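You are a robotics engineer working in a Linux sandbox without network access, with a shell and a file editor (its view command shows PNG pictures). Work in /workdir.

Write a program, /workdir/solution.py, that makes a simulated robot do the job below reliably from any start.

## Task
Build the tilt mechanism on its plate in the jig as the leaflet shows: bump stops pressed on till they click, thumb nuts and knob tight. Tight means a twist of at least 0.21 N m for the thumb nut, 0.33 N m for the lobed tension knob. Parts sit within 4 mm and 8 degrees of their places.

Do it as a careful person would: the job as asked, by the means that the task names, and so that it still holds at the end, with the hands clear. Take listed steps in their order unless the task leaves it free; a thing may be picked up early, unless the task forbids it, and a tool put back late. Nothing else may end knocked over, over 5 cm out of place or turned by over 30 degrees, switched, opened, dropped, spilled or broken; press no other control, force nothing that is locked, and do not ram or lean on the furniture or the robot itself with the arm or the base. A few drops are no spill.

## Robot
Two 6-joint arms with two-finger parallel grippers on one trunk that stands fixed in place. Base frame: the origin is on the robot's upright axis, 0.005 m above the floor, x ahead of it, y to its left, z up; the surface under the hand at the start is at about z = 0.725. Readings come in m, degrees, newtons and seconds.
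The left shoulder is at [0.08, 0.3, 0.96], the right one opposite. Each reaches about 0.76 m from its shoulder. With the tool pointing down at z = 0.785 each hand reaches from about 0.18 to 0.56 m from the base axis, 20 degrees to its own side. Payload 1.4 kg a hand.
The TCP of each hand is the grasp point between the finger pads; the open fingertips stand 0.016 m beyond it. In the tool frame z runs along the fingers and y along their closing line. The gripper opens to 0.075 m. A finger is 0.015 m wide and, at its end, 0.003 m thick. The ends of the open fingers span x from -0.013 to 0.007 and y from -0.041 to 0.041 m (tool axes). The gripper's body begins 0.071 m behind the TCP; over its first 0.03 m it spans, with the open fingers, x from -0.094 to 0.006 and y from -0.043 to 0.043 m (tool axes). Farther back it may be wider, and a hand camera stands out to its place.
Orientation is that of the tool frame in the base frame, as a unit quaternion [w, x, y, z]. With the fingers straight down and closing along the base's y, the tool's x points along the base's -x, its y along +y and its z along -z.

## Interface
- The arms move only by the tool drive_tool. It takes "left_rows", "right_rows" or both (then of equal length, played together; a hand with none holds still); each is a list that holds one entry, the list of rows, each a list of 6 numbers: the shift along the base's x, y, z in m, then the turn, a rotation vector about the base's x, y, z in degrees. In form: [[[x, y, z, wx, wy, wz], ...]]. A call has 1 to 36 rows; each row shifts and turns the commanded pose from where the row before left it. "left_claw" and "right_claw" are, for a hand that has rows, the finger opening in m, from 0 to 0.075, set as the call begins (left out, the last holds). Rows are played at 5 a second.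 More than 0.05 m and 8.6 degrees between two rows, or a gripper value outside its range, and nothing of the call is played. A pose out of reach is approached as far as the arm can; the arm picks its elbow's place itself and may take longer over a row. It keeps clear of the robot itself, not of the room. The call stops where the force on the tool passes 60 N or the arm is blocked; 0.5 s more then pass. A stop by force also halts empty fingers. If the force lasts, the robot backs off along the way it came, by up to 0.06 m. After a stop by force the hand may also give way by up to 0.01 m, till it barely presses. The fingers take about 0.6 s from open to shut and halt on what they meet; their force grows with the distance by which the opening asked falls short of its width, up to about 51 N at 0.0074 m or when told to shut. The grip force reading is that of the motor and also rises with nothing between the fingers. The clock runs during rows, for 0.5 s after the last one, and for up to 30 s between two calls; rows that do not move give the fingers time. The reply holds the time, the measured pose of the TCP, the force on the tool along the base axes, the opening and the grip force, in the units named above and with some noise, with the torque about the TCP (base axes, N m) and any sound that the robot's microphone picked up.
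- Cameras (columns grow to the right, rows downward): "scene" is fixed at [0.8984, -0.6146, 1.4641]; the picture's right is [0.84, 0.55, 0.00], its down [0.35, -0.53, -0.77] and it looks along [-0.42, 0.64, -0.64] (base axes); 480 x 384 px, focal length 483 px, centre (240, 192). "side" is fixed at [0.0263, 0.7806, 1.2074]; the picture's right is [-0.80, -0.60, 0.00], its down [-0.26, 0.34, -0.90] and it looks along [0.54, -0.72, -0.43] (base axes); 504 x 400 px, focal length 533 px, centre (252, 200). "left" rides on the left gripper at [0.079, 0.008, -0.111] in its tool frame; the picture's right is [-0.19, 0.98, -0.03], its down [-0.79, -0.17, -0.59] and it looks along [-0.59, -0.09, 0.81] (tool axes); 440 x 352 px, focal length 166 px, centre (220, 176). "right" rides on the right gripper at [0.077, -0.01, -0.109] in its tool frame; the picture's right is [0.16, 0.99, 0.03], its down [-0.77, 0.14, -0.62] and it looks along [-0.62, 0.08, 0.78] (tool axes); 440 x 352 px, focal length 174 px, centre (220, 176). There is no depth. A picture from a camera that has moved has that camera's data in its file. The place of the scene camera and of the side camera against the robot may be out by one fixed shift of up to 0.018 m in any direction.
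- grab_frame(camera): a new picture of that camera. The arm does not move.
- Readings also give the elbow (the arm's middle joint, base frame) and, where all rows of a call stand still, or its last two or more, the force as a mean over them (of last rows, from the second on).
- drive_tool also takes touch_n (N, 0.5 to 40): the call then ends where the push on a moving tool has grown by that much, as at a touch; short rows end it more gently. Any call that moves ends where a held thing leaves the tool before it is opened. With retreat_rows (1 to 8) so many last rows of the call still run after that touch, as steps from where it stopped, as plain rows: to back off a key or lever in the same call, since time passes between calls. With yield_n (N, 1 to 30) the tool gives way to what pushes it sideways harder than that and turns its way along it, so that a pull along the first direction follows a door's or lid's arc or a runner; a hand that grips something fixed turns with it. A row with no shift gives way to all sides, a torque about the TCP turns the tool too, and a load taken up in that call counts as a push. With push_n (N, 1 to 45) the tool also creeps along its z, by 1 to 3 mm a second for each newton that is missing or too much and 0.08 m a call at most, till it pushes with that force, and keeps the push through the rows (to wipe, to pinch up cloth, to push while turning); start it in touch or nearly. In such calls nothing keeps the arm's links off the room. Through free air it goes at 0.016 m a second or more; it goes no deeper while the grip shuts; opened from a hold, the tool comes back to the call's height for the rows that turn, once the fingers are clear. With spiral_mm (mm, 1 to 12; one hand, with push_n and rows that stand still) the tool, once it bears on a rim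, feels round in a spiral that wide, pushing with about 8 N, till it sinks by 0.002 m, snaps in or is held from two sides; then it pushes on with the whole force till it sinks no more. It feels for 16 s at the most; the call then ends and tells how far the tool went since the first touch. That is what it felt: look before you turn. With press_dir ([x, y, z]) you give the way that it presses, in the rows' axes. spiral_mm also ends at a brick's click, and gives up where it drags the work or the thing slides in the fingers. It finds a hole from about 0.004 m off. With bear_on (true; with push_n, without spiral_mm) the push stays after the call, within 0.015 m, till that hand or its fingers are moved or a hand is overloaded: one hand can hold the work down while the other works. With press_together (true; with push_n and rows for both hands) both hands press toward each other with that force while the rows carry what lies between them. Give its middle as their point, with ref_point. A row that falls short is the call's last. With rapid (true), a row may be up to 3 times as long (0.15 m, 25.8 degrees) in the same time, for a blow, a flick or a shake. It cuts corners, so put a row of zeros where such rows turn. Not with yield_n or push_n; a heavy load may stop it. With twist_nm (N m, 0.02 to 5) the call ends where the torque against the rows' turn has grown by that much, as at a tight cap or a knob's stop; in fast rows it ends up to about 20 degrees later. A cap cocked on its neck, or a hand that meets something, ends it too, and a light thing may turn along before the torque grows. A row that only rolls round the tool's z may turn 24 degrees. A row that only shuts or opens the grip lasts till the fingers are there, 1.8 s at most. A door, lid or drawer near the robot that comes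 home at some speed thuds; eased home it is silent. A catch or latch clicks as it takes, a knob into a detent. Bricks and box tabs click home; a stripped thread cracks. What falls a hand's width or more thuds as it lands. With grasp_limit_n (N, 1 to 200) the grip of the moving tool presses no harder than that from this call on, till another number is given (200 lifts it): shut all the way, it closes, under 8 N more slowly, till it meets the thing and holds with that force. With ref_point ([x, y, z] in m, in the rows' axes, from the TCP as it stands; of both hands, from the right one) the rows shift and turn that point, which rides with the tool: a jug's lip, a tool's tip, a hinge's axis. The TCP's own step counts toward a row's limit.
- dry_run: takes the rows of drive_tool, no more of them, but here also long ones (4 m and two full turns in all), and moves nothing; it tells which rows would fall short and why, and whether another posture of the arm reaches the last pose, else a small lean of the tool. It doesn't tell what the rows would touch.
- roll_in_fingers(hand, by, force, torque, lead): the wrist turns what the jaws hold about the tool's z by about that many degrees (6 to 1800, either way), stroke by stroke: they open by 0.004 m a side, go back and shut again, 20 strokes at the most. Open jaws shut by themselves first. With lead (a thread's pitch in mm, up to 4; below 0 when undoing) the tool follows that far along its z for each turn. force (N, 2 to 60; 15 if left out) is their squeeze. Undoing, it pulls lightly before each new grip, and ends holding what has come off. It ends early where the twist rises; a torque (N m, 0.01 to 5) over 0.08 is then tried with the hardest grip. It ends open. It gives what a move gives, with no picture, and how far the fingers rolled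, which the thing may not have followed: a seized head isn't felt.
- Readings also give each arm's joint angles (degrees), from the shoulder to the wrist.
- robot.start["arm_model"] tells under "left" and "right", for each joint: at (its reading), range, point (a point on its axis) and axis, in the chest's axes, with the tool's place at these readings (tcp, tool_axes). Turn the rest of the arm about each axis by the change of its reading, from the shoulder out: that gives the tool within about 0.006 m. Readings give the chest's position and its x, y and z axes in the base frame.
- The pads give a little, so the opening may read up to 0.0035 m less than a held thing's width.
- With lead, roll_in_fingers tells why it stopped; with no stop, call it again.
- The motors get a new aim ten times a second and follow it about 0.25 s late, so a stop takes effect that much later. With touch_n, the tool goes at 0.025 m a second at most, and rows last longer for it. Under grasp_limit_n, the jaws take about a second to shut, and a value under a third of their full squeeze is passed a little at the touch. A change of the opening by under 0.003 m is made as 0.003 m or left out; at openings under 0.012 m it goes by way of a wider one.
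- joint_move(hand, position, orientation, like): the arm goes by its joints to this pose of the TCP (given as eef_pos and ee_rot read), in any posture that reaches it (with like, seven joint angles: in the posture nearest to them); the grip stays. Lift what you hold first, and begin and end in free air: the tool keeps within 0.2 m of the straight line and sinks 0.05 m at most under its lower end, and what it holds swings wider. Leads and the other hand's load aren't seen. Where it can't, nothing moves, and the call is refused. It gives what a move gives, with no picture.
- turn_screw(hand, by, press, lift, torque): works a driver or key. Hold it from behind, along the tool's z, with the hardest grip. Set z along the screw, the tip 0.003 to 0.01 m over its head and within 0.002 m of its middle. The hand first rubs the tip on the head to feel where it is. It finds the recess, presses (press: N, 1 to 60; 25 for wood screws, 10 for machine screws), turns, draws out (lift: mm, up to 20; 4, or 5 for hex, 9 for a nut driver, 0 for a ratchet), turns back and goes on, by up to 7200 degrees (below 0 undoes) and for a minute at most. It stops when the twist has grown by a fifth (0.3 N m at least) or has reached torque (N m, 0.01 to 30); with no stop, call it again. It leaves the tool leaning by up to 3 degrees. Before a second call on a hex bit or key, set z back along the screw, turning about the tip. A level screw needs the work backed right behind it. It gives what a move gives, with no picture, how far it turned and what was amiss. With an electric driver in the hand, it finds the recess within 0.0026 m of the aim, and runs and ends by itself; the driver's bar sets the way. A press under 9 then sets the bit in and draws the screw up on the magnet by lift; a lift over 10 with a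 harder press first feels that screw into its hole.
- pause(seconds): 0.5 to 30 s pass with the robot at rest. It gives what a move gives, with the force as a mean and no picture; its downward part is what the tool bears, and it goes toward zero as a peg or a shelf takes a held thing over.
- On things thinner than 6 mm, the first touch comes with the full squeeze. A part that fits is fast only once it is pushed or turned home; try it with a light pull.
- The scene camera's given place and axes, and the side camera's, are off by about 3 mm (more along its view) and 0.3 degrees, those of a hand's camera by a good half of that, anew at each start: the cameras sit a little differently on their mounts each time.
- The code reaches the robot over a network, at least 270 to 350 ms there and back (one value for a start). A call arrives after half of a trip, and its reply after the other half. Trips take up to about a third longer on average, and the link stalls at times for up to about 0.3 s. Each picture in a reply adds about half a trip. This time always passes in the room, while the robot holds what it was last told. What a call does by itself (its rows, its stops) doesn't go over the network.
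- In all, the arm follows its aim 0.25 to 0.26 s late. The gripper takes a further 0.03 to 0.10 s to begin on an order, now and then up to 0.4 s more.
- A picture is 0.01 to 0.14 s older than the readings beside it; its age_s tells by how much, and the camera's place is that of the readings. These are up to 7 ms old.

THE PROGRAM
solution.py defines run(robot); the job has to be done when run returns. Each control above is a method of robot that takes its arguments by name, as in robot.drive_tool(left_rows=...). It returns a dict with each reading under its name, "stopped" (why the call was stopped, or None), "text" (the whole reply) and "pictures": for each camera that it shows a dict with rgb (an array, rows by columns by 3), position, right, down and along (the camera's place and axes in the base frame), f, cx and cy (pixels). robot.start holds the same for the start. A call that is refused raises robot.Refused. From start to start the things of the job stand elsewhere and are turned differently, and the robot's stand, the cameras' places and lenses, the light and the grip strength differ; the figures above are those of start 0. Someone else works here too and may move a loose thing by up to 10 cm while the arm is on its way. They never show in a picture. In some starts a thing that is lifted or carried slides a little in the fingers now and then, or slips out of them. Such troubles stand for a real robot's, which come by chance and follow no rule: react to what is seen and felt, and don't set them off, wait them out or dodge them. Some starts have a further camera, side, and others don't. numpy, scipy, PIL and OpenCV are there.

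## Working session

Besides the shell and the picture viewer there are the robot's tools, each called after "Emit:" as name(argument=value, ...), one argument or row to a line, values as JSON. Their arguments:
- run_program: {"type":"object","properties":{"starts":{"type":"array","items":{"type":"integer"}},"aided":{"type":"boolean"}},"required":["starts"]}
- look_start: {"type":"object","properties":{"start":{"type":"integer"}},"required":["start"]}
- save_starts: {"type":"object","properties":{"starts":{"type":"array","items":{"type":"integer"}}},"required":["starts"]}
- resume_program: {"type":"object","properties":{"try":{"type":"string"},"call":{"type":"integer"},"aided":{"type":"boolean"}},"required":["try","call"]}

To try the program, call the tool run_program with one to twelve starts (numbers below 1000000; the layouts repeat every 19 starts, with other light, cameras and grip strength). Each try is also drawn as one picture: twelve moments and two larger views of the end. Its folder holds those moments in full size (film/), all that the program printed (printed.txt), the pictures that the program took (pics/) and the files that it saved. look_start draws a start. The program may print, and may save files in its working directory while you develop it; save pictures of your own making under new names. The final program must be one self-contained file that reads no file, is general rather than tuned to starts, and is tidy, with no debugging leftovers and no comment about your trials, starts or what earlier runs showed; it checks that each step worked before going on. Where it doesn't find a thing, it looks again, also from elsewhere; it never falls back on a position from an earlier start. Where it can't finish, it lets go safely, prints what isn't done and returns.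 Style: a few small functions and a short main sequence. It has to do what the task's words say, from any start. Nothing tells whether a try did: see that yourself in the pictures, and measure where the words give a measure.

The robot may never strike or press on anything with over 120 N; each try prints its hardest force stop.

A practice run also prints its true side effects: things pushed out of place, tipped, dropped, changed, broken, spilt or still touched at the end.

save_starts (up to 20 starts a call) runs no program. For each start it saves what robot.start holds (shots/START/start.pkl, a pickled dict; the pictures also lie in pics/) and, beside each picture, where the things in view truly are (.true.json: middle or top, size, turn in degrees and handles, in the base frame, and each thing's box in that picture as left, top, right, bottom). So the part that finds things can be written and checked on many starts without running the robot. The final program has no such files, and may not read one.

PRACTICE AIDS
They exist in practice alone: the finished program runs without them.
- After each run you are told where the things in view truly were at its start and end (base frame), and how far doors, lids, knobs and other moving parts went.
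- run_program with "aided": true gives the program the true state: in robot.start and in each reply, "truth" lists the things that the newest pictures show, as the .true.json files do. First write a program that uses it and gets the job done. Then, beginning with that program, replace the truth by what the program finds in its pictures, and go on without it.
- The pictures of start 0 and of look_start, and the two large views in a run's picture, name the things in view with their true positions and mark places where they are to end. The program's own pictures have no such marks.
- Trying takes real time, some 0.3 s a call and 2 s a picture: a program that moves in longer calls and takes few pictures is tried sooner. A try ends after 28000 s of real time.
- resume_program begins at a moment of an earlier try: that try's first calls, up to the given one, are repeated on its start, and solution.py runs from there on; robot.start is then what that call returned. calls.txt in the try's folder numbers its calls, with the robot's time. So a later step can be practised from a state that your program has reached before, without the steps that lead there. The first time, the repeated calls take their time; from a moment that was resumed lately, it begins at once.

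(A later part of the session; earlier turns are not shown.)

```bash
cd /workdir && cat src/a_geometry.py src/b_belief.py src/c_view.py
```

```text
"""Build the tilt mechanism in its jig with two arms and their hand cameras.

Lengths are in mm and angles in degrees. A pose is a 4 x 4 matrix in the base frame.
"""
from collections import defaultdict, namedtuple
from copy import copy
from itertools import product

import cv2
import numpy as np
from scipy.ndimage import gaussian_filter1d
from scipy.spatial.transform import Rotation

inv, norm = np.linalg.inv, np.linalg.norm
X, Y, Z = np.eye(3)


class Failed(Exception):
    """A step did not work."""


# ---------------------------------------------------------------- poses

def shift(vector):
    vector = np.asarray(vector, float)
    pose = np.tile(np.eye(4), vector.shape[:-1] + (1, 1))
    pose[..., :3, 3] = vector
    return pose


def turn(axis, angle=1.0):
    vector = np.asarray(angle, float)[..., None] * axis
    pose = shift(0 * vector)
    matrix = Rotation.from_rotvec(vector.reshape(-1, 3), degrees=True).as_matrix()
    pose[..., :3, :3] = matrix.reshape(vector.shape + (3,))
    return pose


def place_of(pose):
    return pose[..., :3, 3]


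def turn_of(pose):
    return Rotation.from_matrix(pose[..., :3, :3]).as_rotvec(degrees=True)


def tilt_of(pose):
    return np.degrees(np.arccos(np.clip(pose[..., 2, 2], -1, 1)))


def raised(pose, height):
    return shift(np.asarray(height, float)[..., None] * Z) @ pose


def scaled(pose, factor):
    """The same pose in another unit of length."""
    return shift((factor - 1) * place_of(pose)) @ pose


def carry(pose, points):
    """Points given in a pose's own frame, as seen from outside it."""
    points = np.asarray(points, float)
    if pose.ndim == 2:
        return points @ pose[:3, :3].T + pose[:3, 3]
    return points @ np.swapaxes(pose[..., :3, :3], -1, -2) + pose[..., None, :3, 3]


def nudge(step):
    """The pose of a shift and a rotation vector, given as six numbers."""
    return shift(step[:3]) @ turn(np.asarray(step[3:], float))


def step_between(start, end):
    """The shift and the rotation vector, in base axes, from one pose to another."""
    return np.concatenate([place_of(end) - place_of(start), turn_of(end @ inv(start))], -1)


def stepped(pose, step):
    """The pose after such a step."""
    return shift(place_of(pose)) @ nudge(step) @ shift(-place_of(pose)) @ pose


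def unit(vector):
    return vector / (norm(vector, axis=-1, keepdims=True) + 1e-12)


def heading_of(vector):
    return np.degrees(np.arctan2(vector[..., 1], vector[..., 0]))


def tool_pose(place, heading, lean):
    """Fingers down, swung forward by lean; their closing line lies level, across the heading."""
    return shift(place) @ turn(Z, heading) @ turn(Y, 180 - np.asarray(lean))


# ---------------------------------------------------------------- the arm

SHOULDER = {"left": np.array([60., 300, 960]), "right": np.array([60., -300, 960])}
JOINT_AXES = np.array([Z, Y, Y, Y, X, Z])
LINKS = np.array([[20., 0, 0], [0, 0, 264], [-60, 0, 245], [0, 0, 74], [0, 0, 0], [44, 0, 167]])
JOINT_LOW, JOINT_HIGH = np.array([[-120, -88, 22, -88, -88, -118], [120, 118, 175, 88, 88, 118]])
GIVE = np.array([0.72, 0.72, 0.72, 5.3, 5.3, 5.3])  # how far each joint yields to one N m
STICTION = np.array([0.3, 0.6, 0.45, 0.38, 0.38, 0.38])  # how far the aim must lead a joint to break it loose


def link_poses(side, angles, base=np.eye(4), stretch=np.zeros(6)):
    """The pose at the end of each link; the last one is the tool's."""
    poses = [shift(SHOULDER[side]) @ base]
    for link in turn(JOINT_AXES, angles) @ shift(LINKS + stretch[:, None] * Z):
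        poses.append(poses[-1] @ link)
    return np.array(poses[1:])


def joint_angles(side, pose):
    """Inverse kinematics of one or many poses; out of reach, the elbow comes out straight."""
    wrist = place_of(pose @ shift(-LINKS[5])) - SHOULDER[side]
    swing = heading_of(wrist)
    axes = (turn(Z, -swing) @ pose)[..., :3, :3]
    pitch = (np.arctan2(axes[..., 0, 2], axes[..., 2, 2]) + 0.5) % (2 * np.pi) - 0.5
    bend = -np.arcsin(np.clip(axes[..., 1, 2], -1, 1))
    roll = np.arctan2(axes[..., 1, 0], axes[..., 1, 1])
    out = norm(wrist[..., :2], axis=-1) - LINKS[0, 0] - LINKS[3, 2] * np.sin(pitch)
    up = wrist[..., 2] - LINKS[3, 2] * np.cos(pitch)
    upper, fore = norm(LINKS[1]), norm(LINKS[2])
    elbow = np.arccos(np.clip((out ** 2 + up ** 2 - upper ** 2 - fore ** 2) / (2 * upper * fore), -1, 1))
    lift = np.arctan2(out, up) - np.arctan2(fore * np.sin(elbow), upper + fore * np.cos(elbow))
    elbow = elbow + np.arctan2(-LINKS[2, 0], LINKS[2, 2])
    return np.degrees(np.stack([np.radians(swing), lift, elbow, pitch - lift - elbow, bend, roll], -1))


def gravity_torques(side, angles):
    """Rough load on each joint in N m, which is what makes the arm sag."""
    poses = link_poses(side, angles)
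    ends = place_of(poses)
    centres = np.array([(ends[0] + ends[1]) / 2, (ends[1] + ends[2]) / 2, ends[3], ends[3] + 70 * poses[5, :3, 2]])
    weights, borne_by = np.array([12, 12, 5, 8]), np.array([1, 2, 3, 5])
    torques = np.zeros(6)
    for joint in range(1, 6):
        moment = (weights * (borne_by >= joint)) @ (centres - ends[joint - 1]) / 1000
        torques[joint] = np.cross(Z, moment) @ poses[joint - 1, :3, :3] @ JOINT_AXES[joint]
    return torques


def pressing(side, angles):
    """How far the aim must lead each joint for the tool to press straight down with one newton."""
    poses = link_poses(side, angles)
    arms = place_of(poses[-1]) - np.r_[[SHOULDER[side]], place_of(poses[:-1])]
    return GIVE * np.einsum("nij,nj,ni->n", poses[:, :3, :3], JOINT_AXES, np.cross(Z, arms)) / 1000


def line(side, start, goal):
    """Poses at short steps from one to another: the joints turn evenly, but the climb is steady and a short way straight."""
    first, last = joint_angles(side, np.array([start, goal]))
    shares = np.linspace(0, 1, int(max(norm(place_of(goal - start)) / 10, np.abs(last - first).max() / 5)) + 2)
    poses = np.array([link_poses(side, first + t * (last - first))[-1] for t in shares])
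    straight = slice(0 if norm(place_of(goal - start)[:2]) < 60 else 2, 3)
    poses[:, straight, 3] = (place_of(start) + shares[:, None] * place_of(goal - start))[:, straight]
    return poses


def paced(poses, speed):
    """Poses along a line, one for each fifth of a second, easing in and out."""
    steps = step_between(poses[:-1], poses[1:])
    times = np.r_[0, np.cumsum(np.maximum(5 * norm(steps[:, :3], axis=1) / speed, norm(steps[:, 3:], axis=1) / 7.5) + 1e-6)]
    count = int(times[-1]) + 1
    shares = np.cumsum(np.convolve(np.ones(count), np.ones(min(count, 3))))
    stages = np.interp(shares / shares[-1] * times[-1], times, np.arange(len(times))) - 1e-9
    return [stepped(poses[int(stage)], stage % 1 * steps[int(stage)]) for stage in stages]
from a_geometry import *
# ---------------------------------------------------------------- what the robot believes

class Belief:
    """Kalman filter over the jig's pose and size and over the errors of both arms' readings.

    The work is described in the jig's frame: origin under the plate's middle on the board's top,
    lengths as designed. The state is the jig's x, y, z, heading and size, then ARM_DOUBT for each arm.
    """
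    ARM_DOUBT = np.array([
        [3, 3, 3, 0.3, 0.9, 0.3],  # the shoulder's pose
        [1.5, 1.5, 1.5, 2.5, 2.5, 2.5],  # joint offsets
        [0, 0.1, 0.06, 0.4, 0.4, 0],  # sag for each N m
        [0, 2.5, 2.5, 1, 0, 1],  # link lengths
        [1.5, 1.5, 2.2, 0.17, 0.17, 0.17],  # the camera's seat
        [0.12, 0.1, 0.1, 0.08, 0.1, 0.1]])  # play
    ARM = {"left": 5, "right": 41}

    def __init__(self):
        self.mean = np.r_[520, 0, 740, 0, 0.95, np.zeros(72)]
        self.cover = np.diag(np.r_[20, 20, 10, 4, 0.03, self.ARM_DOUBT.ravel(), self.ARM_DOUBT.ravel()] ** 2)

    @property
    def size(self):
        return self.mean[4]

    def to_base(self, pose):
        return shift(self.mean[:3]) @ turn(Z, self.mean[3]) @ scaled(pose, self.size)

    def to_jig(self, pose):
        return scaled(turn(Z, -self.mean[3]) @ shift(-self.mean[:3]) @ pose, 1 / self.size)

    def errors(self, side):
        return self.mean[self.ARM[side]:][:36].reshape(6, 6)

    def tool(self, side, reading):
        """Where in the jig's frame a tool is that reads this pose."""
        base, offset, sag, stretch, _, play = self.errors(side)
        angles = joint_angles(side, reading)
        bent = link_poses(side, angles + offset + sag * gravity_torques(side, angles) + play, nudge(base), stretch)
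        return self.to_jig(bent[-1] @ inv(link_poses(side, angles)[-1]) @ reading)

    def reading(self, side, pose):
        """What the tool reads when it is at this pose in the jig's frame."""
        reading = wanted = self.to_base(pose)
        for _ in range(4):
            reading = reading @ inv(self.to_base(self.tool(side, reading))) @ wanted
        return reading

    def seat(self, side, mount):
        """The camera's pose on its tool."""
        return scaled(mount @ nudge(self.errors(side)[4]), 1 / self.size)

    def expect(self, side, reading, mount):
        """The camera's pose in the jig's frame, and how it changes with the state."""
        pose, slope = self.tool(side, reading) @ self.seat(side, mount), np.zeros((6, len(self.mean)))
        for i in np.r_[0:5, self.ARM[side] + np.flatnonzero(self.ARM_DOUBT)]:
            self.mean[i] += 1e-4
            slope[:, i] = step_between(pose, self.tool(side, reading) @ self.seat(side, mount)) / 1e-4
            self.mean[i] -= 1e-4
        return pose, slope

    def gain(self, slope, weight):
        return self.cover @ slope.T @ inv(np.eye(len(slope)) + weight @ slope @ self.cover @ slope.T) @ weight

    def narrow(self, gain, slope):
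        self.cover = self.cover - gain @ slope @ self.cover
        self.cover = (self.cover + self.cover.T) / 2

    def learn(self, side, reading, mount, seen, weight):
        """Take in a camera pose found in a picture; weight is the picture's information on it."""
        prior = self.mean.copy()
        for _ in range(4):
            pose, slope = self.expect(side, reading, mount)
            miss, gain = step_between(pose, seen), self.gain(slope, weight)
            self.mean = prior + gain @ (miss + slope @ (self.mean - prior))
            if norm(miss) < 4:
                break
        self.narrow(gain, slope)

    def learn_seat(self, side, mount, miss, weight):
        """Take in how far from their place the fingers show in the hand's own picture."""
        slope = np.zeros((3, len(self.mean)))
        slope[:, self.ARM[side] + 24:][:, :3] = -mount[:3, :3]
        gain = self.gain(slope, weight)
        self.mean = self.mean + gain @ miss
        self.narrow(gain, slope)

    def moved(self, side, change):
        """The play of each joint is forgotten as far as the arm has moved."""
        play = np.arange(30, 36) + self.ARM[side]
        keep = np.ones(len(self.mean))
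        keep[play] = np.exp(-0.1 - (np.abs(change) + np.abs(change).mean()) / 10)
        self.mean = self.mean * keep
        self.cover = self.cover * np.outer(keep, keep)
        self.cover[play, play] += (1 - keep[play] ** 2) * self.ARM_DOUBT[5] ** 2

    def doubt_jig(self, amount):
        """The jig lies loose on the table and may have slid by about this much."""
        self.cover[[0, 1, 3], [0, 1, 3]] += (amount * np.array([1, 1, 0.25])) ** 2
from b_belief import *
# ---------------------------------------------------------------- pictures and the jig in them

PLATE_TOP, TABLE = 4, -12
BOARD = np.array([(180., -400), (180, 400), (-120, 400), (-120, -400)])
PLATE = np.array([(85., -120), (85, -92), (56, -60), (56, 20), (85, 46.3), (85, 120)])
PLATE = np.r_[PLATE, PLATE[::-1] * [-1, 1]]
PLATE_EDGES = {1: (.08, .92), 2: (.04, .96), 3: (.08, .92), 4: (.04, .36), 5: (.06, .18), 11: (.06, .18)}


def camera_pose(picture):
    pose = shift(1000 * np.array(picture["position"]))
    axes = np.array([picture["right"], picture["down"], picture["along"]]).T
    pose[:3, :3] = Rotation.from_matrix(axes).as_matrix()
    return pose


class View:
    """A picture with its camera's pose in the jig's frame; free marks what the hand doesn't hide."""

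    def __init__(self, picture, pose):
        self.pixels = np.array(picture["rgb"], np.uint8)
        self.focal, self.centre = picture["f"], np.array([picture["cx"], picture["cy"]]) - 0.5
        self.pose = pose
        self.free = np.pad(np.ones(np.subtract(self.pixels.shape[:2], 4), np.uint8), 2)

    @property
    def rgb(self):
        return np.float32(self.pixels)

    def depth(self, points):
        return (points - place_of(self.pose)) @ self.pose[:3, 2]

    def project(self, points):
        local = (points - place_of(self.pose)) @ self.pose[:3, :3]
        return self.focal * local[..., :2] / np.maximum(local[..., 2:], 1) + self.centre

    def without(self, solids):
        """The same view, but blind where these solids are."""
        view = copy(self)
        view.free = self.free.copy()
        for corners in (solid.reshape(-1, 3) for solid in solids if self.depth(solid).max() > 10):
            hull = cv2.convexHull(self.project(corners).clip(-4000, 4000).round().astype(np.int32))
            cv2.fillConvexPoly(view.free, hull, 0)
            cv2.polylines(view.free, [hull], True, 0, 3)
        return view

    def shows(self, pixels):
        return sample(self.free, pixels, cv2.INTER_NEAREST) > 0

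    def across(self, points, outward, along):
        """The unit normals in the picture of edges that run through these points."""
        pixels = self.project(points)
        normals = unit(self.project(points + along) - pixels)[..., ::-1] * [1, -1]
        return normals * np.sign(np.sum((self.project(points + outward) - pixels) * normals, -1))[..., None]

    def slopes(self, points, normals):
        """How many pixels each edge moves along its normal for a mm that its point moves."""
        local = (points - place_of(self.pose)) @ self.pose[:3, :3]
        back = -np.sum(normals * local[:, :2], 1) / local[:, 2]
        return (np.c_[normals, back] * self.focal / local[:, 2:]) @ self.pose[:3, :3].T


def sample(image, pixels, method=cv2.INTER_LINEAR):
    """The image's values at an array of pixel places."""
    flat = np.asarray(pixels, np.float32).reshape(-1, 2).clip(-4000, 4000)
    grid = np.resize(flat, (len(flat) // 256 + 1, 256, 2))
    values = cv2.remap(image, grid, None, method, borderMode=cv2.BORDER_REPLICATE)
    return values.reshape((-1,) + image.shape[2:])[:len(flat)].reshape(pixels.shape[:-1] + image.shape[2:])


def woodness(rgb):
    red, blue = rgb[..., 0], rgb[..., 2]
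    return np.clip(5 * (red - blue) / (red + blue + 40), 0, 1)


def edge_profiles(image, pixels, normals, reach):
    """Offsets along the normals, and the height of the image's step at each of them."""
    pitch, blur = (0.5, 0.8) if reach < 6 else (1.0, 2.5)
    offsets = np.arange(-reach - 3 * blur, reach + 3 * blur + 0.01, pitch)
    line = pixels[:, None] + normals[:, None] * offsets[:, None]
    aside = (normals[:, ::-1] * [1, -1])[:, None]
    values = sum(sample(image, line + k * aside, cv2.INTER_CUBIC) for k in (-1, 0, 1)) / 3
    return offsets, gaussian_filter1d(values, blur / pitch, axis=1, order=1) * 2.5 * blur / pitch


def strongest(offsets, steps, reach):
    """The offset and height of each profile's best step; the height is 0 where it has no peak."""
    best = np.where(np.abs(offsets) <= reach, steps * (1 - 0.3 * (offsets / reach) ** 2), -np.inf).argmax(1)
    before, peak, after = (steps[np.arange(len(best)), best + k] for k in (-1, 0, 1))
    between = np.clip(0.5 * (before - after) / np.minimum(before - 2 * peak + after, -1e-9), -1, 1)
    return offsets[best] + between * (offsets[1] - offsets[0]), peak * (peak >= np.maximum(before, after))


def jig_outline():
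    """Points on the plate's and the board's outline: place, direction, and the height of the edge's foot."""
    pieces = [(BOARD[i], BOARD[(i + 1) % 4], (.01, .99), 0, -10.6, 8) for i in range(4)]
    for i, span in PLATE_EDGES.items():
        a, b = PLATE[i], PLATE[(i + 1) % 12]
        pieces += [(a, b, span, PLATE_TOP, 0, 3), (b * [-1, 1], a * [-1, 1], 1 - np.array(span), PLATE_TOP, 0, 3)]
    rows = [[*(a + t * (b - a)), top, *unit(b - a), 0, foot] for a, b, span, top, foot, gap in pieces
            for t in np.linspace(*span, int(norm(b - a) * abs(span[1] - span[0]) / gap) + 1)]
    return np.split(np.array(rows), [3, 6], axis=1)


JIG_OUTLINE = jig_outline()


def jig_edges(view, reach):
    """The outline's points that show as edges: the points, the pixels found and their normals."""
    points, along, foot = JIG_OUTLINE
    outward, on_plate = np.cross(along, Z), points[:, 2] > 0
    facing = np.sum((place_of(view.pose) - points) * outward, 1) > 0
    points = np.where(facing[:, None], np.c_[points[:, :2], foot], points)
    pixels, normals = view.project(points), view.across(points, outward, along)
    keep = view.shows(pixels) & (view.depth(points) > 30)
    points, pixels, normals, on_plate = points[keep], pixels[keep], normals[keep], on_plate[keep]
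    if len(points) < 10:
        return points, pixels, normals
    red, _, blue = cv2.split(view.rgb)
    layers = np.dstack([red / 100, (blue - red) / 50]) if reach < 6 else woodness(view.rgb)[..., None] * np.float32([1, -1])
    offsets, steps = edge_profiles(layers, pixels, normals, reach)
    offsets, heights = strongest(offsets, np.where(on_plate[:, None], steps[..., 0], steps[..., 1]), reach)
    good = heights > 0.25
    return points[good], (pixels + normals * (offsets + 0.18)[:, None])[good], normals[good]


def track_jig(view, cover):
    """Move the view's pose till the jig's outline lies on its edges.

    Returns the picture's information on that pose and how many points agree.
    """
    expected, weight, agree = view.pose, np.zeros((6, 6)), 0
    doubt = np.sqrt(np.trace(cover[:3, :3]) + 9 * np.trace(cover[3:, 3:]))
    for reach in [r for r in (40, 30, 20, 12, 8) if r < 4 * doubt] + [5, 3, 2.5]:
        points, found, normals = jig_edges(view, reach)
        if len(points) < 10:
            return np.zeros((6, 6)), 0
        spread = max(reach / 6, 0.4)
        for _ in range(4):
            miss = np.sum((view.project(points) - found) * normals, 1)
            slopes = view.slopes(points, normals)
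            slopes = np.c_[-slopes, np.radians(np.cross(slopes, points - place_of(view.pose)))]
            trust = 0.5 / (spread ** 2 + miss ** 2)
            weight = slopes.T @ (slopes * trust[:, None])
            pull = slopes.T @ (trust * miss) + inv(cover) @ step_between(expected, view.pose)
            view.pose = stepped(view.pose, -np.linalg.solve(weight + inv(cover), pull))
        agree = np.sum(np.abs(miss) < 0.7)
    return weight, agree


def plan_points(xs, ys, height):
    """A level grid of points: rows run along x, columns along y."""
    return np.stack(np.broadcast_arrays(xs[:, None], ys[None, :], float(height)), -1)


def search_jig(view, reach):
    """Where the jig's pattern of wood fits best, as a pose in the frame that the view now has."""
    xs, ys = np.arange(-200 - reach, 261 + reach, 4.), np.arange(-480 - reach, 481 + reach, 4.)
    points = plan_points(xs, ys, 0)
    pixels = view.project(points)
    wood = (sample(woodness(view.rgb), pixels) - 0.4) * (view.shows(pixels) & (view.depth(points) > 30))
    fits = []
    for heading in np.arange(-24, 25, 2.):
        pattern = np.full((116, 241), -0.5, np.float32)
        for outline, value in ((BOARD, 1), (PLATE, -3)):
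            corners = (outline @ turn(Z, heading)[:2, :2].T + [200, 480]) / 4
            cv2.fillPoly(pattern, [corners[:, ::-1].round().astype(np.int32)], value)
        _, score, _, (column, row) = cv2.minMaxLoc(cv2.matchTemplate(np.float32(wood), pattern, cv2.TM_CCORR))
        fits.append((score, 4 * row - reach, 4 * column - reach, heading))
    _, x, y, heading = max(fits)
    return shift([x, y, 0]) @ turn(Z, heading)
```

```bash
cd /workdir && cat src/d_shape.py src/e_parts.py src/f_hand.py
```

```text
from c_view import *
# ---------------------------------------------------------------- shapes, and fitting them to pictures

def circle(count=24):
    return carry(turn(Z, np.arange(count) * 360 / count), [X / 2])[:, 0, :2]


def loft(outline, *levels):
    """A solid as a stack of counter-clockwise rings: the outline at each scale and height."""
    return np.array([np.c_[scale * np.array(outline), np.full(len(outline), z)] for scale, z in levels])


def drum(diameter, low, high, x=0, y=0):
    return loft(circle(12 if diameter < 10 else 24), (diameter, low), (diameter, high)) + [x, y, 0]


def block(xs, ys, zs):
    return loft([(xs[0], ys[0]), (xs[1], ys[0]), (xs[1], ys[1]), (xs[0], ys[1])], (1, zs[0]), (1, zs[1]))


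def rod(*levels):
    return carry(turn(Y, 90), loft(circle(), *levels))


def edges_of(solid, hole):
    """Rows of a point on an edge, its direction, the normals of its two faces, its length and whether it is sharp."""
    runs = np.roll(solid, -1, 1) - solid
    up = unit(np.cross(solid[0], runs[0]).sum(0)) + 0 * solid[:1]
    sides = unit(np.cross(runs[:-1], np.diff(solid, axis=0)))
    faces = np.r_[-up, up][:len(solid)] if hole else np.r_[-up, sides, up]
    edges = [(solid, runs, faces, faces)] if hole else [
        (solid, runs, faces[1:], faces[:-1]), (solid[:-1], np.diff(solid, axis=0), np.roll(sides, 1, 1), sides)]
    rows = []
    for start, run, first, second in np.concatenate([np.stack(edge, -2).reshape(-1, 4, 3) for edge in edges]):
        count = int(norm(run) / min(3.5 + norm(run) / 25, 10)) + 1
        if hole or np.cross(first, second) @ run > 1e-6:
            rows += [np.r_[start + (k + 0.5) / count * run, unit(run), first, second, norm(run) / count,
                           hole or first @ second < 0.6] for k in range(count)]
    return rows


class Shape:
    """Solids, the holes through them, and solids that are mostly out of sight."""

    def __init__(self, solids, holes=(), hidden=()):
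        self.solids = [*solids, *hidden]
        self.corners = np.concatenate([solid.reshape(-1, 3) for solid in self.solids])
        rows = np.array(sum([edges_of(s, False) for s in solids] + [edges_of(h, True) for h in holes], []))
        self.points, self.along, self.first, self.second = np.split(rows[:, :12], 4, axis=1)
        self.length, self.sharp = rows[:, 12], rows[:, 13] > 0

    def edges(self, poses, view):
        """The edge points that face a view: whose pose they are, their places, normals in the picture, lengths in pixels."""
        sight = carry(inv(poses), [place_of(view.pose)]) - self.points
        first, second = np.sum(sight * self.first, -1) > 0, np.sum(sight * self.second, -1) > 0
        owner, index = np.nonzero((first != second) | (first & self.sharp))
        points, along = (np.einsum("nij,nj->ni", poses[owner, :3, :3], local[index]) for local in (self.points, self.along))
        points += place_of(poses)[owner]
        run = view.project(points + along) - view.project(points)
        return owner, points, unit(run)[:, ::-1] * [1, -1], norm(run, axis=1) * self.length[index]


def find_edges(shape, pose, view, reach):
    """The shape's edge points with the pixels found for them, their normals and weights."""
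    _, points, normals, length = shape.edges(pose[None], view)
    pixels = view.project(points)
    keep = view.shows(pixels) & (view.depth(points) > 30)
    points, normals, pixels, weights = points[keep], normals[keep], pixels[keep], (np.minimum(length, 3) / 3)[keep]
    if not keep.any():
        return points, pixels, normals, weights, weights
    offsets, steps = edge_profiles(view.rgb, pixels, normals, reach)
    offsets, heights = strongest(offsets, norm(steps, axis=-1), reach)
    return points, pixels + normals * offsets[:, None], normals, weights, heights ** 2 / (heights ** 2 + 25 ** 2)


def fit_shape(shape, pose, views, cover, reaches=(3, 2, 1.5, 1.5), expected=None):
    """Move a shape onto its edges in the views; cover tells how far it may be from where it is expected.

    Returns the pose, the pictures' information on it and the share of edges that were found.
    """
    expected = pose if expected is None else expected
    for reach in reaches:
        found = [(view, *find_edges(shape, pose, view, reach)) for view in views]
        start, spread = pose, max(reach / 4, 0.4)
        for _ in range(3):
            weight, pull, agree, total = np.zeros((6, 6)), inv(cover) @ step_between(expected, pose), 0, 1e-9
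            for view, points, pixels, normals, share, clear in found:
                points = carry(pose @ inv(start), points)
                miss = np.sum((view.project(points) - pixels) * normals, 1)
                slopes = view.slopes(points, normals)
                slopes = np.c_[slopes, np.radians(np.cross(points - place_of(pose), slopes))]
                trust = share * clear / (spread ** 2 + miss ** 2)
                weight += slopes.T @ (slopes * trust[:, None])
                pull += slopes.T @ (trust * miss)
                agree, total = agree + np.sum(share * clear * (np.abs(miss) < 0.8)), total + share.sum()
            pose = stepped(pose, -np.linalg.solve(weight + inv(cover), pull))
    return pose, weight, agree / total
from d_shape import *
# ---------------------------------------------------------------- the jig and the parts

STUDS = [(28, 88), (-28, 88), (28, -80), (-28, -80)]
LONG_STUD = (0, -32)
LONG_STUD_SOLID = drum(8, 0, 99, *LONG_STUD)
FIXTURES = [
    loft(BOARD, (1, TABLE), (1, 0)), loft(PLATE, (1, 0), (1, PLATE_TOP)), LONG_STUD_SOLID, drum(6, 0, 15, 0, 32),
    *[drum(6, 0, 47, *stud) for stud in STUDS],
    *[drum(6, 0, 14, x, -32) for x in (-30, 30)],
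    *[block((x - 10, x + 10), (-12, 20), (0, 10)) for x in (-30, 30)],
    *[block((x - 2, x + 2), (46, 66), (0, 28)) for x in (-30, 70)],
    *[block((-49, 49), (y - 7, y + 7), (0, 7)) for y in (-128, 128)],
    *[block((x - 7, x + 7), (y - 12, y + 12), (0, 7)) for x in (-92, 92) for y in (-104, 90)],
    *[drum(6, 0, 12, 74, y) for y in (172, 218, 264, 310)],
    *[drum(12, 0, 15, x, y) for x, y in ((20, 215), (90, -170), (91, -235), (95, -310))],
    *[block((x - 4, x + 4), (y - 12, y + 12), (0, 22)) for x, y in ((-68, 296), (-11, 296), (-50, 365), (60, 365))],
    *[block((-36, 36), (y - 4, y + 4), (0, 12)) for y in (-216, -316)], block((-24, -16), (334, 342), (0, 18))]


def spins(count, span=360):
    return turn(Z, np.arange(count) * span / count)


SPINS, HALF_TURNS, ON_SIDE, ON_HEAD = spins(24), spins(2), turn(Y, 90), turn(Y, 180)
# Colours against the table's: the least and most of ln(red / green), ln(green / blue) and ln(brightness).
RED = [(0.5, 0.1, -1.5), (1.5, 3, 0.3)]
BRASS = [(0.1, 0.45, -2), (0.55, 3, 0.6)]
BLUE = [(-1.5, -1, -1.8), (0.05, -0.15, 0)]
WHITE = [(-0.05, -0.07, -0.55), (0.11, 0.15, 0.7)]
BLACK = [(-0.15, -0.15, -2.5), (0.2, 0.25, -0.75)]
SLATE = [(-0.12, -0.16, -1.2), (0.04, 0.02, 0.1)]
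MIRROR = [(-0.06, -0.08, -1.2), (0.28, 0.45, 0.15)]


class Kind:
    """A kind of part, standing upright on its origin.

    Each grip is a closing line (None: any line across z), the point for the pads' middle and the width there.
    Its twins are the poses in which it works the same, its rests those in which it can lie on level ground.
    """

    def __init__(self, name, colour, sure_score, shape, grips, twins, rests):
        self.name, self.colour, self.sure_score, self.shape, self.grips = name, np.array(colour), sure_score, shape, grips
        self.twins, self.round, self.reversible = twins, len(twins) >= len(SPINS), len(twins) > len(SPINS)
        self.size = np.ptp(shape.corners, axis=0)
        self.sway = min(0.55 * np.degrees(np.arctan2(self.size[:2].min(), self.size[2])), 17)
        self.middle = (shape.corners.min(0) + shape.corners.max(0)) / 2
        self.rests = self.set_down(np.concatenate(rests))

    def coloured(self, colours):
        return np.all((colours > self.colour[0]) & (colours < self.colour[1]), 1)

    def nearest_twin(self, pose, other):
        """Of the poses that are as good as this one, the most like the other."""
        twins = pose @ self.twins
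        twin = twins[norm(turn_of(twins @ inv(other)), axis=1).argmin()]
        return twin @ turn(Z, self.round * turn_of(inv(twin) @ other)[2])

    def set_down(self, poses):
        """These poses, shifted so that the part's middle is over the origin and its lowest point at zero height."""
        poses = shift(-carry(poses, [self.middle])[:, 0]) @ poses
        return shift(-carry(poses, self.shape.corners)[..., 2].min(1)[:, None] * Z) @ poses


def tube(name, colour, sure_score, width, height, bore, grip_height):
    """A round part that works either way up."""
    return Kind(name, colour, sure_score, Shape([drum(width, 0, height)], [drum(bore, 0, height)]),
                [(None, grip_height * Z, width), (None, (height - grip_height) * Z, width), (Z, height / 2 * Z, height)],
                np.r_[SPINS, SPINS @ shift(height * Z) @ ON_HEAD], [SPINS[:1], spins(12, 180) @ ON_SIDE])


SADDLE = [(-12, 0), (12, 0), (12, 22), (7.2, 22), (5.4, 18.3), (5.4, 10), (-5.4, 10), (-5.4, 18.3), (-7.2, 22), (-12, 22)]
LOBES = circle(36) * (44.6 + 3.1 * np.cos(np.arange(36) * np.pi / 3))[:, None]

STOP = Kind("bump stop", RED, 0.5, Shape([loft(circle(), (16, 0), (16, 17), (10, 21))], [drum(6.6, 0, 21)[:1]]),
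            [(None, 11 * Z, 16), (Z, 10.5 * Z, 21)], SPINS, [[np.eye(4), ON_HEAD], SPINS @ ON_SIDE])
BUSH = Kind("saddle bush", WHITE, 0.45, Shape([carry(turn(Z, 90) @ turn(X, 90), loft(SADDLE, (1, -6), (1, 6)))]),
            [(Y, 16 * Z, 24), (X, 16 * Z, 12), (Z, 11 * Z, 22)], HALF_TURNS,
            [spins(12, 180), spins(12, 180) @ ON_HEAD, SPINS @ ON_SIDE, SPINS @ turn(X, 90)])
PIN = Kind("pivot pin", MIRROR, 0.5, Shape([rod((14, -42), (14, -38), (10, -38), (10, 38), (14, 38), (14, 42))]),
           [(Y, np.array([x, 0, 1.]), 10) for x in (-5, 5)], (HALF_TURNS[:, None] @ turn(X, np.arange(-18, 19, 9))).reshape(-1, 4, 4),
           [spins(36, 180)])
SMALL_SPRING = tube("small spring", BRASS, 0.38, 12.2, 14.6, 8.5, 10)
LEVER = Kind("height lever rod", MIRROR, 0.56,
             Shape([rod((8, -45), (8, -39), (14, -39), (14, -35), (8, -35), (8, -25), (14, -25), (14, -21), (8, -21), (8, 105)),
                    block((-7, 7), (-34, -4), (-1.5, 1.5)), block((105, 139), (-10.5, 10.5), (-3, 3))]),
             [(Y, np.array([35, 0, 1.]), 8)], SPINS[:1], [spins(96)])
SLEEVE = tube("spacer sleeve", MIRROR, 0.66, 14, 30, 6.5, 21)
COVER = Kind("mechanism cover", SLATE, 0.55,
             Shape([block((-42, 42), (-99, 99), (0, 4)), drum(38, 4, 30, 0, 28)],
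                   [drum(7.5, 0, 4, x, y - 4) for x, y in STUDS] + [drum(9.3, 0, 4, 0, -36), drum(28.5, 4, 30, 0, 28)[1:]]),
             [(None, np.array([0, 28, 17.]), 38)], SPINS[:1], [spins(96)])
NUT = Kind("thumb nut", BRASS, 0.55, Shape([drum(21.6, 4, 13)], [drum(6, 0, 13), drum(13, 0, 4)[:1]], [drum(13, 0, 4)]),
           [(None, 11 * Z, 22), (None, 7 * Z, 22), (Z, 6.5 * Z, 13)], SPINS, [[np.eye(4), ON_HEAD], SPINS @ ON_SIDE])
TENSION_SPRING = tube("tension spring", BLUE, 0.42, 21.6, 39.5, 14.5, 28)
DISC = tube("thrust disc", WHITE, 0.66, 32, 8, 9.2, 7)
KNOB = Kind("tension knob", BLACK, 0.62, Shape([loft(LOBES, (1, 9), (1, 28), (0.82, 32))], [], [drum(25, 0, 9)]),
            [(turn(Z, angle)[:3, 0], z * Z, 43 if angle % 60 else 47.7) for z in (20, 11) for angle in range(0, 180, 30)], spins(6),
            [spins(5, 60), spins(5, 60) @ ON_HEAD, SPINS @ ON_SIDE @ turn(Z, 30)])
COVER.rests = shift(12 * Z) @ COVER.rests

# Where the parts go, in the leaflet's order, from how far above that they first meet their seat, and the push to get them in.
Seat = namedtuple("Seat", "kind pose rim force")
SEATS = [
    *[Seat(STOP, shift([x, -32, 4]), 10, 10) for x in (30, -30)],
    *[Seat(BUSH, shift([x, 4, 4]), 6, 14) for x in (30, -30)],
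    Seat(PIN, shift([0, 4, 19.5]), 11, 5),
    Seat(SMALL_SPRING, shift([0, 32, 4]), 11, 3),
    Seat(LEVER, shift([0, 56, 20.5]), 11, 4),
    *[Seat(SLEEVE, shift([*stud, 4]), 43, 5) for stud in STUDS[::-1]],
    Seat(COVER, shift([0, 4, 34]), 65, 6),
    *[Seat(NUT, shift([*stud, 38]), 9, 5) for stud in STUDS],
    Seat(TENSION_SPRING, shift([*LONG_STUD, 38]), 61, 3),
    Seat(DISC, shift([*LONG_STUD, 78]), 21, 3),
    Seat(KNOB, shift([*LONG_STUD, 86]), 13, 5)]
TORQUES = {NUT: 0.21, KNOB: 0.33}
HOMES = {PIN: shift([-40, 296, 19.5]), LEVER: shift([-20, 365, 19.5]), DISC: shift([90, -235, 6])}


class Part:
    def __init__(self, kind, pose, score=1):
        self.kind, self.pose, self.score, self.fitted, self.failures, self.moves = kind, pose, score, False, [], 0

    def overlaps(self, other):
        """Whether either part's middle lies in or close to the other's box."""
        return any(np.all(np.abs(carry(inv(a.pose), b.middle) - a.kind.middle) < a.kind.size / 2 + 4)
                   for a, b in ((self, other), (other, self)))

    @property
    def sure(self):
        return self.score > self.kind.sure_score

    @property
    def lying(self):
        return 20 < tilt_of(self.pose) < 160

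    @property
    def middle(self):
        return carry(self.pose, self.kind.middle)

    @property
    def rests(self):
        """The ways in which the part can lie where it is."""
        return shift([*self.middle[:2], BARE.floor(self.middle)]) @ self.kind.rests

    @property
    def solids(self):
        return [carry(self.pose, solid) for solid in self.kind.shape.solids]


def solids_of(parts):
    return [solid for part in parts for solid in part.solids]


class Ground:
    """A map of the heights of the table, the jig and these solids: half mm over the table for each square mm."""
    CORNER, SIZE = np.array([-450, -700]), (950, 1400)

    def __init__(self, solids=()):
        self.maps = {0: np.zeros(self.SIZE, np.uint16)}
        for solid in sorted([*FIXTURES, *solids], key=lambda s: s[..., 2].max()):
            rings = (solid[..., :2] - self.CORNER)[..., ::-1].round().astype(np.int32)
            outline = rings[0] if np.ptp(rings, axis=0).max() < 1 else cv2.convexHull(rings.reshape(-1, 2))
            cv2.fillPoly(self.maps[0], [outline], 2 * float(solid[..., 2].max() - TABLE))

    def height(self, points, margin=0):
        """The greatest height within the margin round each point, or the least for a margin below zero."""
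        if margin not in self.maps:
            disc = cv2.getStructuringElement(cv2.MORPH_ELLIPSE, (2 * abs(margin) + 1,) * 2)
            self.maps[margin] = (cv2.dilate if margin > 0 else cv2.erode)(self.maps[0], disc)
        rows, columns = ((points[..., k] + (0.5 - self.CORNER[k])).astype(int).clip(0, self.SIZE[k] - 1) for k in (0, 1))
        return self.maps[margin][rows, columns] / 2 + TABLE

    def floor(self, points):
        """The height without what is too narrow to stand on."""
        if "floor" not in self.maps:
            self.maps["floor"] = cv2.morphologyEx(self.maps[0], cv2.MORPH_OPEN, np.ones((25, 25)))
        return self.height(points, "floor")

    def headroom(self, poses, points, margin):
        """How far each pose could sink before one of its points comes down on something."""
        points = carry(poses, points)
        return (points[..., 2] - self.height(points, margin)).min(-1)


BARE = Ground()
from e_parts import *
# ---------------------------------------------------------------- the hands

FADING = list(np.linspace(1, 0, 7))
LIGHT = 2.5
ROSETTE = np.array([np.sin(5 * angle) * np.r_[np.cos(angle), np.sin(angle), 0] for angle in np.arange(1, 30) * np.pi / 30])
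MOST_DROOP = np.array([0.5, 3, 2.5, 3, 2.5, 1])


def finger_solids(outline, gap):
    """A piece of both fingers, from its corners' x and z in the tool's frame and the thickness there."""
    x, z, thickness = np.array(outline, float).T
    finger = np.array([np.c_[x, 0 * x + gap / 2, z], np.c_[x, thickness + gap / 2, z]])
    return [finger, (finger * [1, -1, 1])[::-1]]


def fingers_shown(gap):
    """The fingers' ends as the hand's camera sees them, then their roots."""
    return (finger_solids([(6, -25, 10.3), (-35.6, -25, 10.3), (-6.7, 15, 2.4), (6, 15, 2.4)], gap + 0.7)
            + finger_solids([(6, -70, 32), (-100, -70, 26), (-100, -52, 26), (-40, -22, 10), (6, -22, 10)], gap))


def skin(solid, pitch):
    """Points all over a solid with four corners to a ring."""
    counts = [int(norm(np.diff(solid.reshape(2, 4, 3)[:, [0, 1, 3, 2]].reshape(2, 2, 2, 3), axis=k), axis=-1).max() / pitch) + 2
              for k in range(3)]
    shares = np.stack(np.meshgrid(*[np.linspace(0, 1, count) for count in counts]), -1).reshape(-1, 3)
    a, b, c = shares[((shares == 0) | (shares == 1)).any(1)].T
    return np.einsum("in,jn,ijk->nk", [1 - a, a], [(1 - b) * (1 - c), (1 - b) * c, b * c, b * (1 - c)], solid)


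def hand_points(gap, mount):
    """Points on the fingertips, and on the rest of the gripper and its camera, in the tool's frame."""
    tips = finger_solids([(6, -8, 7.5), (-29, -8, 7.5), (-6.5, 16, 3), (6, 16, 3)], gap)
    rest = (finger_solids([(6, -25, 11), (-45, -25, 11), (-29, -8, 7.5), (6, -8, 7.5)], gap)
            + finger_solids([(6, -62, 24), (-70, -44, 16), (-45, -25, 11), (6, -25, 11)], gap)
            + finger_solids([(-60, -66, 16), (-97, -66, 16), (-97, -54, 16), (-70, -44, 16)], gap)
            + [block((-94, 6), (-44, 44), (-76, -70)), block((0, 75), (-9, 9), (-113, -106)), block((-76, -12), (-32, 32), (-200, -76)),
               carry(mount, block((-12, 12), (-12, 12), (-12, 12)))])
    return np.concatenate([skin(s, 4) for s in tips]), np.concatenate([skin(s, 8 if s[..., 2].min() > -150 else 25) for s in rest])


def tremble(levels):
    """Leads for the joints that swing to and fro from row to row."""
    return np.outer(np.multiply(levels, (-1.0) ** np.arange(len(levels))), STICTION)


class Hand:
    """One arm with its gripper and camera; it takes and gives poses in the jig's frame.

    The aim is the reading that is wanted, the order what the motors are told so that the soft joints get there.
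    """

    def __init__(self, robot, belief, side):
        self.robot, self.belief, self.side = robot, belief, side
        self.reading = None
        self.take(robot.start)
        self.aim = self.order = self.reading
        self.droop, self.droop_doubt, self.heard = np.zeros(6), 1, ""
        self.mount = inv(self.reading) @ camera_pose(robot.start["pictures"][side])
        self.part, self.hold, self.white, self.parked, self.outlines = None, None, None, False, {}

    def take(self, reply):
        before, self.reply = self.reading, reply
        w, x, y, z = self.read("ee_rot")
        self.reading = shift(1000 * self.read("eef_pos"))
        self.reading[:3, :3] = Rotation.from_quat([x, y, z, w]).as_matrix()
        if before is not None:
            self.belief.moved(self.side, joint_angles(self.side, self.reading) - joint_angles(self.side, before))

    def read(self, name):
        return np.array(self.reply[f"{self.side}_{name}"])

    @property
    def pose(self):
        return self.belief.tool(self.side, self.reading)

    @property
    def shoulder(self):
        return place_of(self.belief.to_jig(shift(SHOULDER[self.side])))

    @property
    def gap(self):
        return 1000 * self.read("gripper_width") / self.belief.size

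    def angles(self, poses):
        """The joint angles that reach these poses, near enough for planning."""
        return joint_angles(self.side, self.belief.to_base(poses)) - self.belief.errors(self.side)[1]

    def slack(self, poses):
        """How many degrees the joint that is nearest its limit has left."""
        angles = self.angles(poses)
        return np.minimum(angles - JOINT_LOW, JOINT_HIGH - angles).min(-1)

    def points(self, gap):
        gap = round(gap * self.belief.size)
        if gap not in self.outlines:
            self.outlines[gap] = hand_points(gap, self.mount)
        return [points / self.belief.size for points in self.outlines[gap]]

    def path(self, poses, speed):
        """The aims, row by row, that lead to these poses one after the other."""
        path = [self.aim]
        for pose in poses:
            path += paced(line(self.side, path[-1], self.belief.reading(self.side, pose)), speed)
        return path[1:] or path

    def follow(self, path, lead=0, gap=None, **options):
        """Play a path of aims, with the joints led on by so much more; tells whether it got through."""
        if gap is not None:
            options[f"{self.side}_claw"] = float(np.clip(gap * self.belief.size / 1000, 0, 0.075))
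        angles = joint_angles(self.side, np.array(path))
        self.droop_doubt = min(self.droop_doubt + 0.03 + np.ptp(angles, axis=0).max() / 60, 2)
        angles = np.clip(angles + self.droop + lead, JOINT_LOW, JOINT_HIGH)
        orders = np.array([self.order] + [link_poses(self.side, row)[-1] for row in angles])
        rows = step_between(orders[:-1], orders[1:]) * [1e-3, 1e-3, 1e-3, 1, 1, 1]
        pieces = np.maximum(norm(rows[:, :3], axis=1) / 0.049, norm(rows[:, 3:], axis=1) / 8.5).astype(int) + 1
        rows = np.repeat(rows / pieces[:, None], pieces, axis=0)
        self.aim, self.order = path[-1], orders[-1]
        for first in range(0, len(rows), 36):
            options[f"{self.side}_rows"] = [rows[first:first + 36].tolist()]
            self.take(self.robot.drive_tool(**options))
            self.heard += str(self.reply.get("heard") or "")
            if self.reply["stopped"] or "out of reach" in self.reply["text"]:
                self.aim = self.order = self.reading
                return False
        return True

    def go(self, *poses, speed=200, rest=0, gap=None):
        """Aim at these poses one after the other; the soft arm presses lightly on what holds it back."""
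        path = self.path(poses, speed)
        return self.follow(path + path[-1:] * rest, gap=gap)

    def glide(self, path, gap=None):
        """Follow a path through free air, shake the joints loose at its end, and learn how far they droop."""
        through = self.follow(path + path[-1:] * 6, tremble([0] * (len(path) - 1) + FADING), gap)
        gain = self.droop_doubt = self.droop_doubt / (1 + self.droop_doubt)
        miss = joint_angles(self.side, self.aim) - joint_angles(self.side, self.reading)
        self.droop = np.clip(self.droop + gain * miss, -MOST_DROOP, MOST_DROOP)
        return through

    def move(self, *poses, speed=80, gap=None):
        return self.glide(self.path(poses, speed), gap)

    def home_in(self, goal, within=1.0, tries=3):
        """Move to a pose again and again till the arm comes to rest close to it."""
        for _ in range(tries):
            self.move(goal)
            miss = norm(step_between(self.pose, goal) * [1, 1, 0.6, 0.4, 0.4, 0.4])
            if miss < within:
                break
            self.droop_doubt += miss > 2.5

    def land(self, pose, speed=12):
        """Go slowly toward a pose, trembling so that no joint sticks."""
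        path = self.path([pose], speed)
        return self.follow(path + path[-1:] * 3, tremble([0.8] * len(path) + FADING[2::2]))

    def bearing(self, path, forces):
        """The leads for the joints that make the tool press straight down with these forces along a path."""
        return np.reshape(forces, (-1, 1)) * [pressing(self.side, angles) for angles in joint_angles(self.side, np.array(path))]

    def press(self, force, radius=0, shake=1.0):
        """Bear down lightly, rub to and fro over the aim if a radius is given, and press for a moment; the light push stays on."""
        rub = list(shift(radius * ROSETTE) @ self.aim) if radius else []
        ramp = list(np.linspace(LIGHT, force, int(force / 4) + 1))
        forces = [LIGHT] * len(rub) + ramp + [force] * 3 + ramp[::-1]
        path = rub + [self.aim] * (len(forces) - len(rub))
        return self.follow(path, self.bearing(path, forces) + tremble([shake] * (len(path) - 1) + [0]))

    def find_fingers(self, picture, mount):
        shape = Shape(fingers_shown(self.gap * self.belief.size)[:2])
        shape.sharp[:], shape.length[shape.points[:, 2] < -20] = False, 0
        view = View(picture, scaled(self.belief.seat(self.side, mount), self.belief.size))
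        pose, weight, agree = fit_shape(shape, np.eye(4), [view], np.diag([3, 3, 3, .01, .01, .01]) ** 2, (6, 4, 3, 2, 1.5))
        if agree > 0.6:
            self.belief.learn_seat(self.side, mount, place_of(pose), weight[:3, :3] / 4)

    def look(self, clutter):
        """Take a picture and learn from the open fingers in it, and from the jig where the clutter leaves it free."""
        picture = self.robot.grab_frame(camera=self.side)["pictures"][self.side]
        belief, mount = self.belief, inv(self.reading) @ camera_pose(picture)
        if self.gap > 65:
            self.find_fingers(picture, mount)
        pose, slope = belief.expect(self.side, self.reading, mount)
        fingers = [carry(self.pose, solid / belief.size) for solid in fingers_shown(self.gap * belief.size)]
        view = View(picture, pose).without(fingers)
        seen, cover = view.without(clutter), slope @ belief.cover @ slope.T
        weight, view.agree = track_jig(seen, cover + slope[:, :4] @ np.diag([4, 4, 0, 0.3]) @ slope[:, :4].T)
        miss = view.miss = step_between(pose, seen.pose)
        if view.agree >= 25:
            if miss @ inv(np.eye(6) + weight @ cover) @ weight @ miss > 40:
                belief.doubt_jig(norm(miss[:2]))
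            belief.learn(self.side, self.reading, mount, seen.pose, weight)
        view.hand, view.pose = self, self.pose @ belief.seat(self.side, mount)
        return view
```

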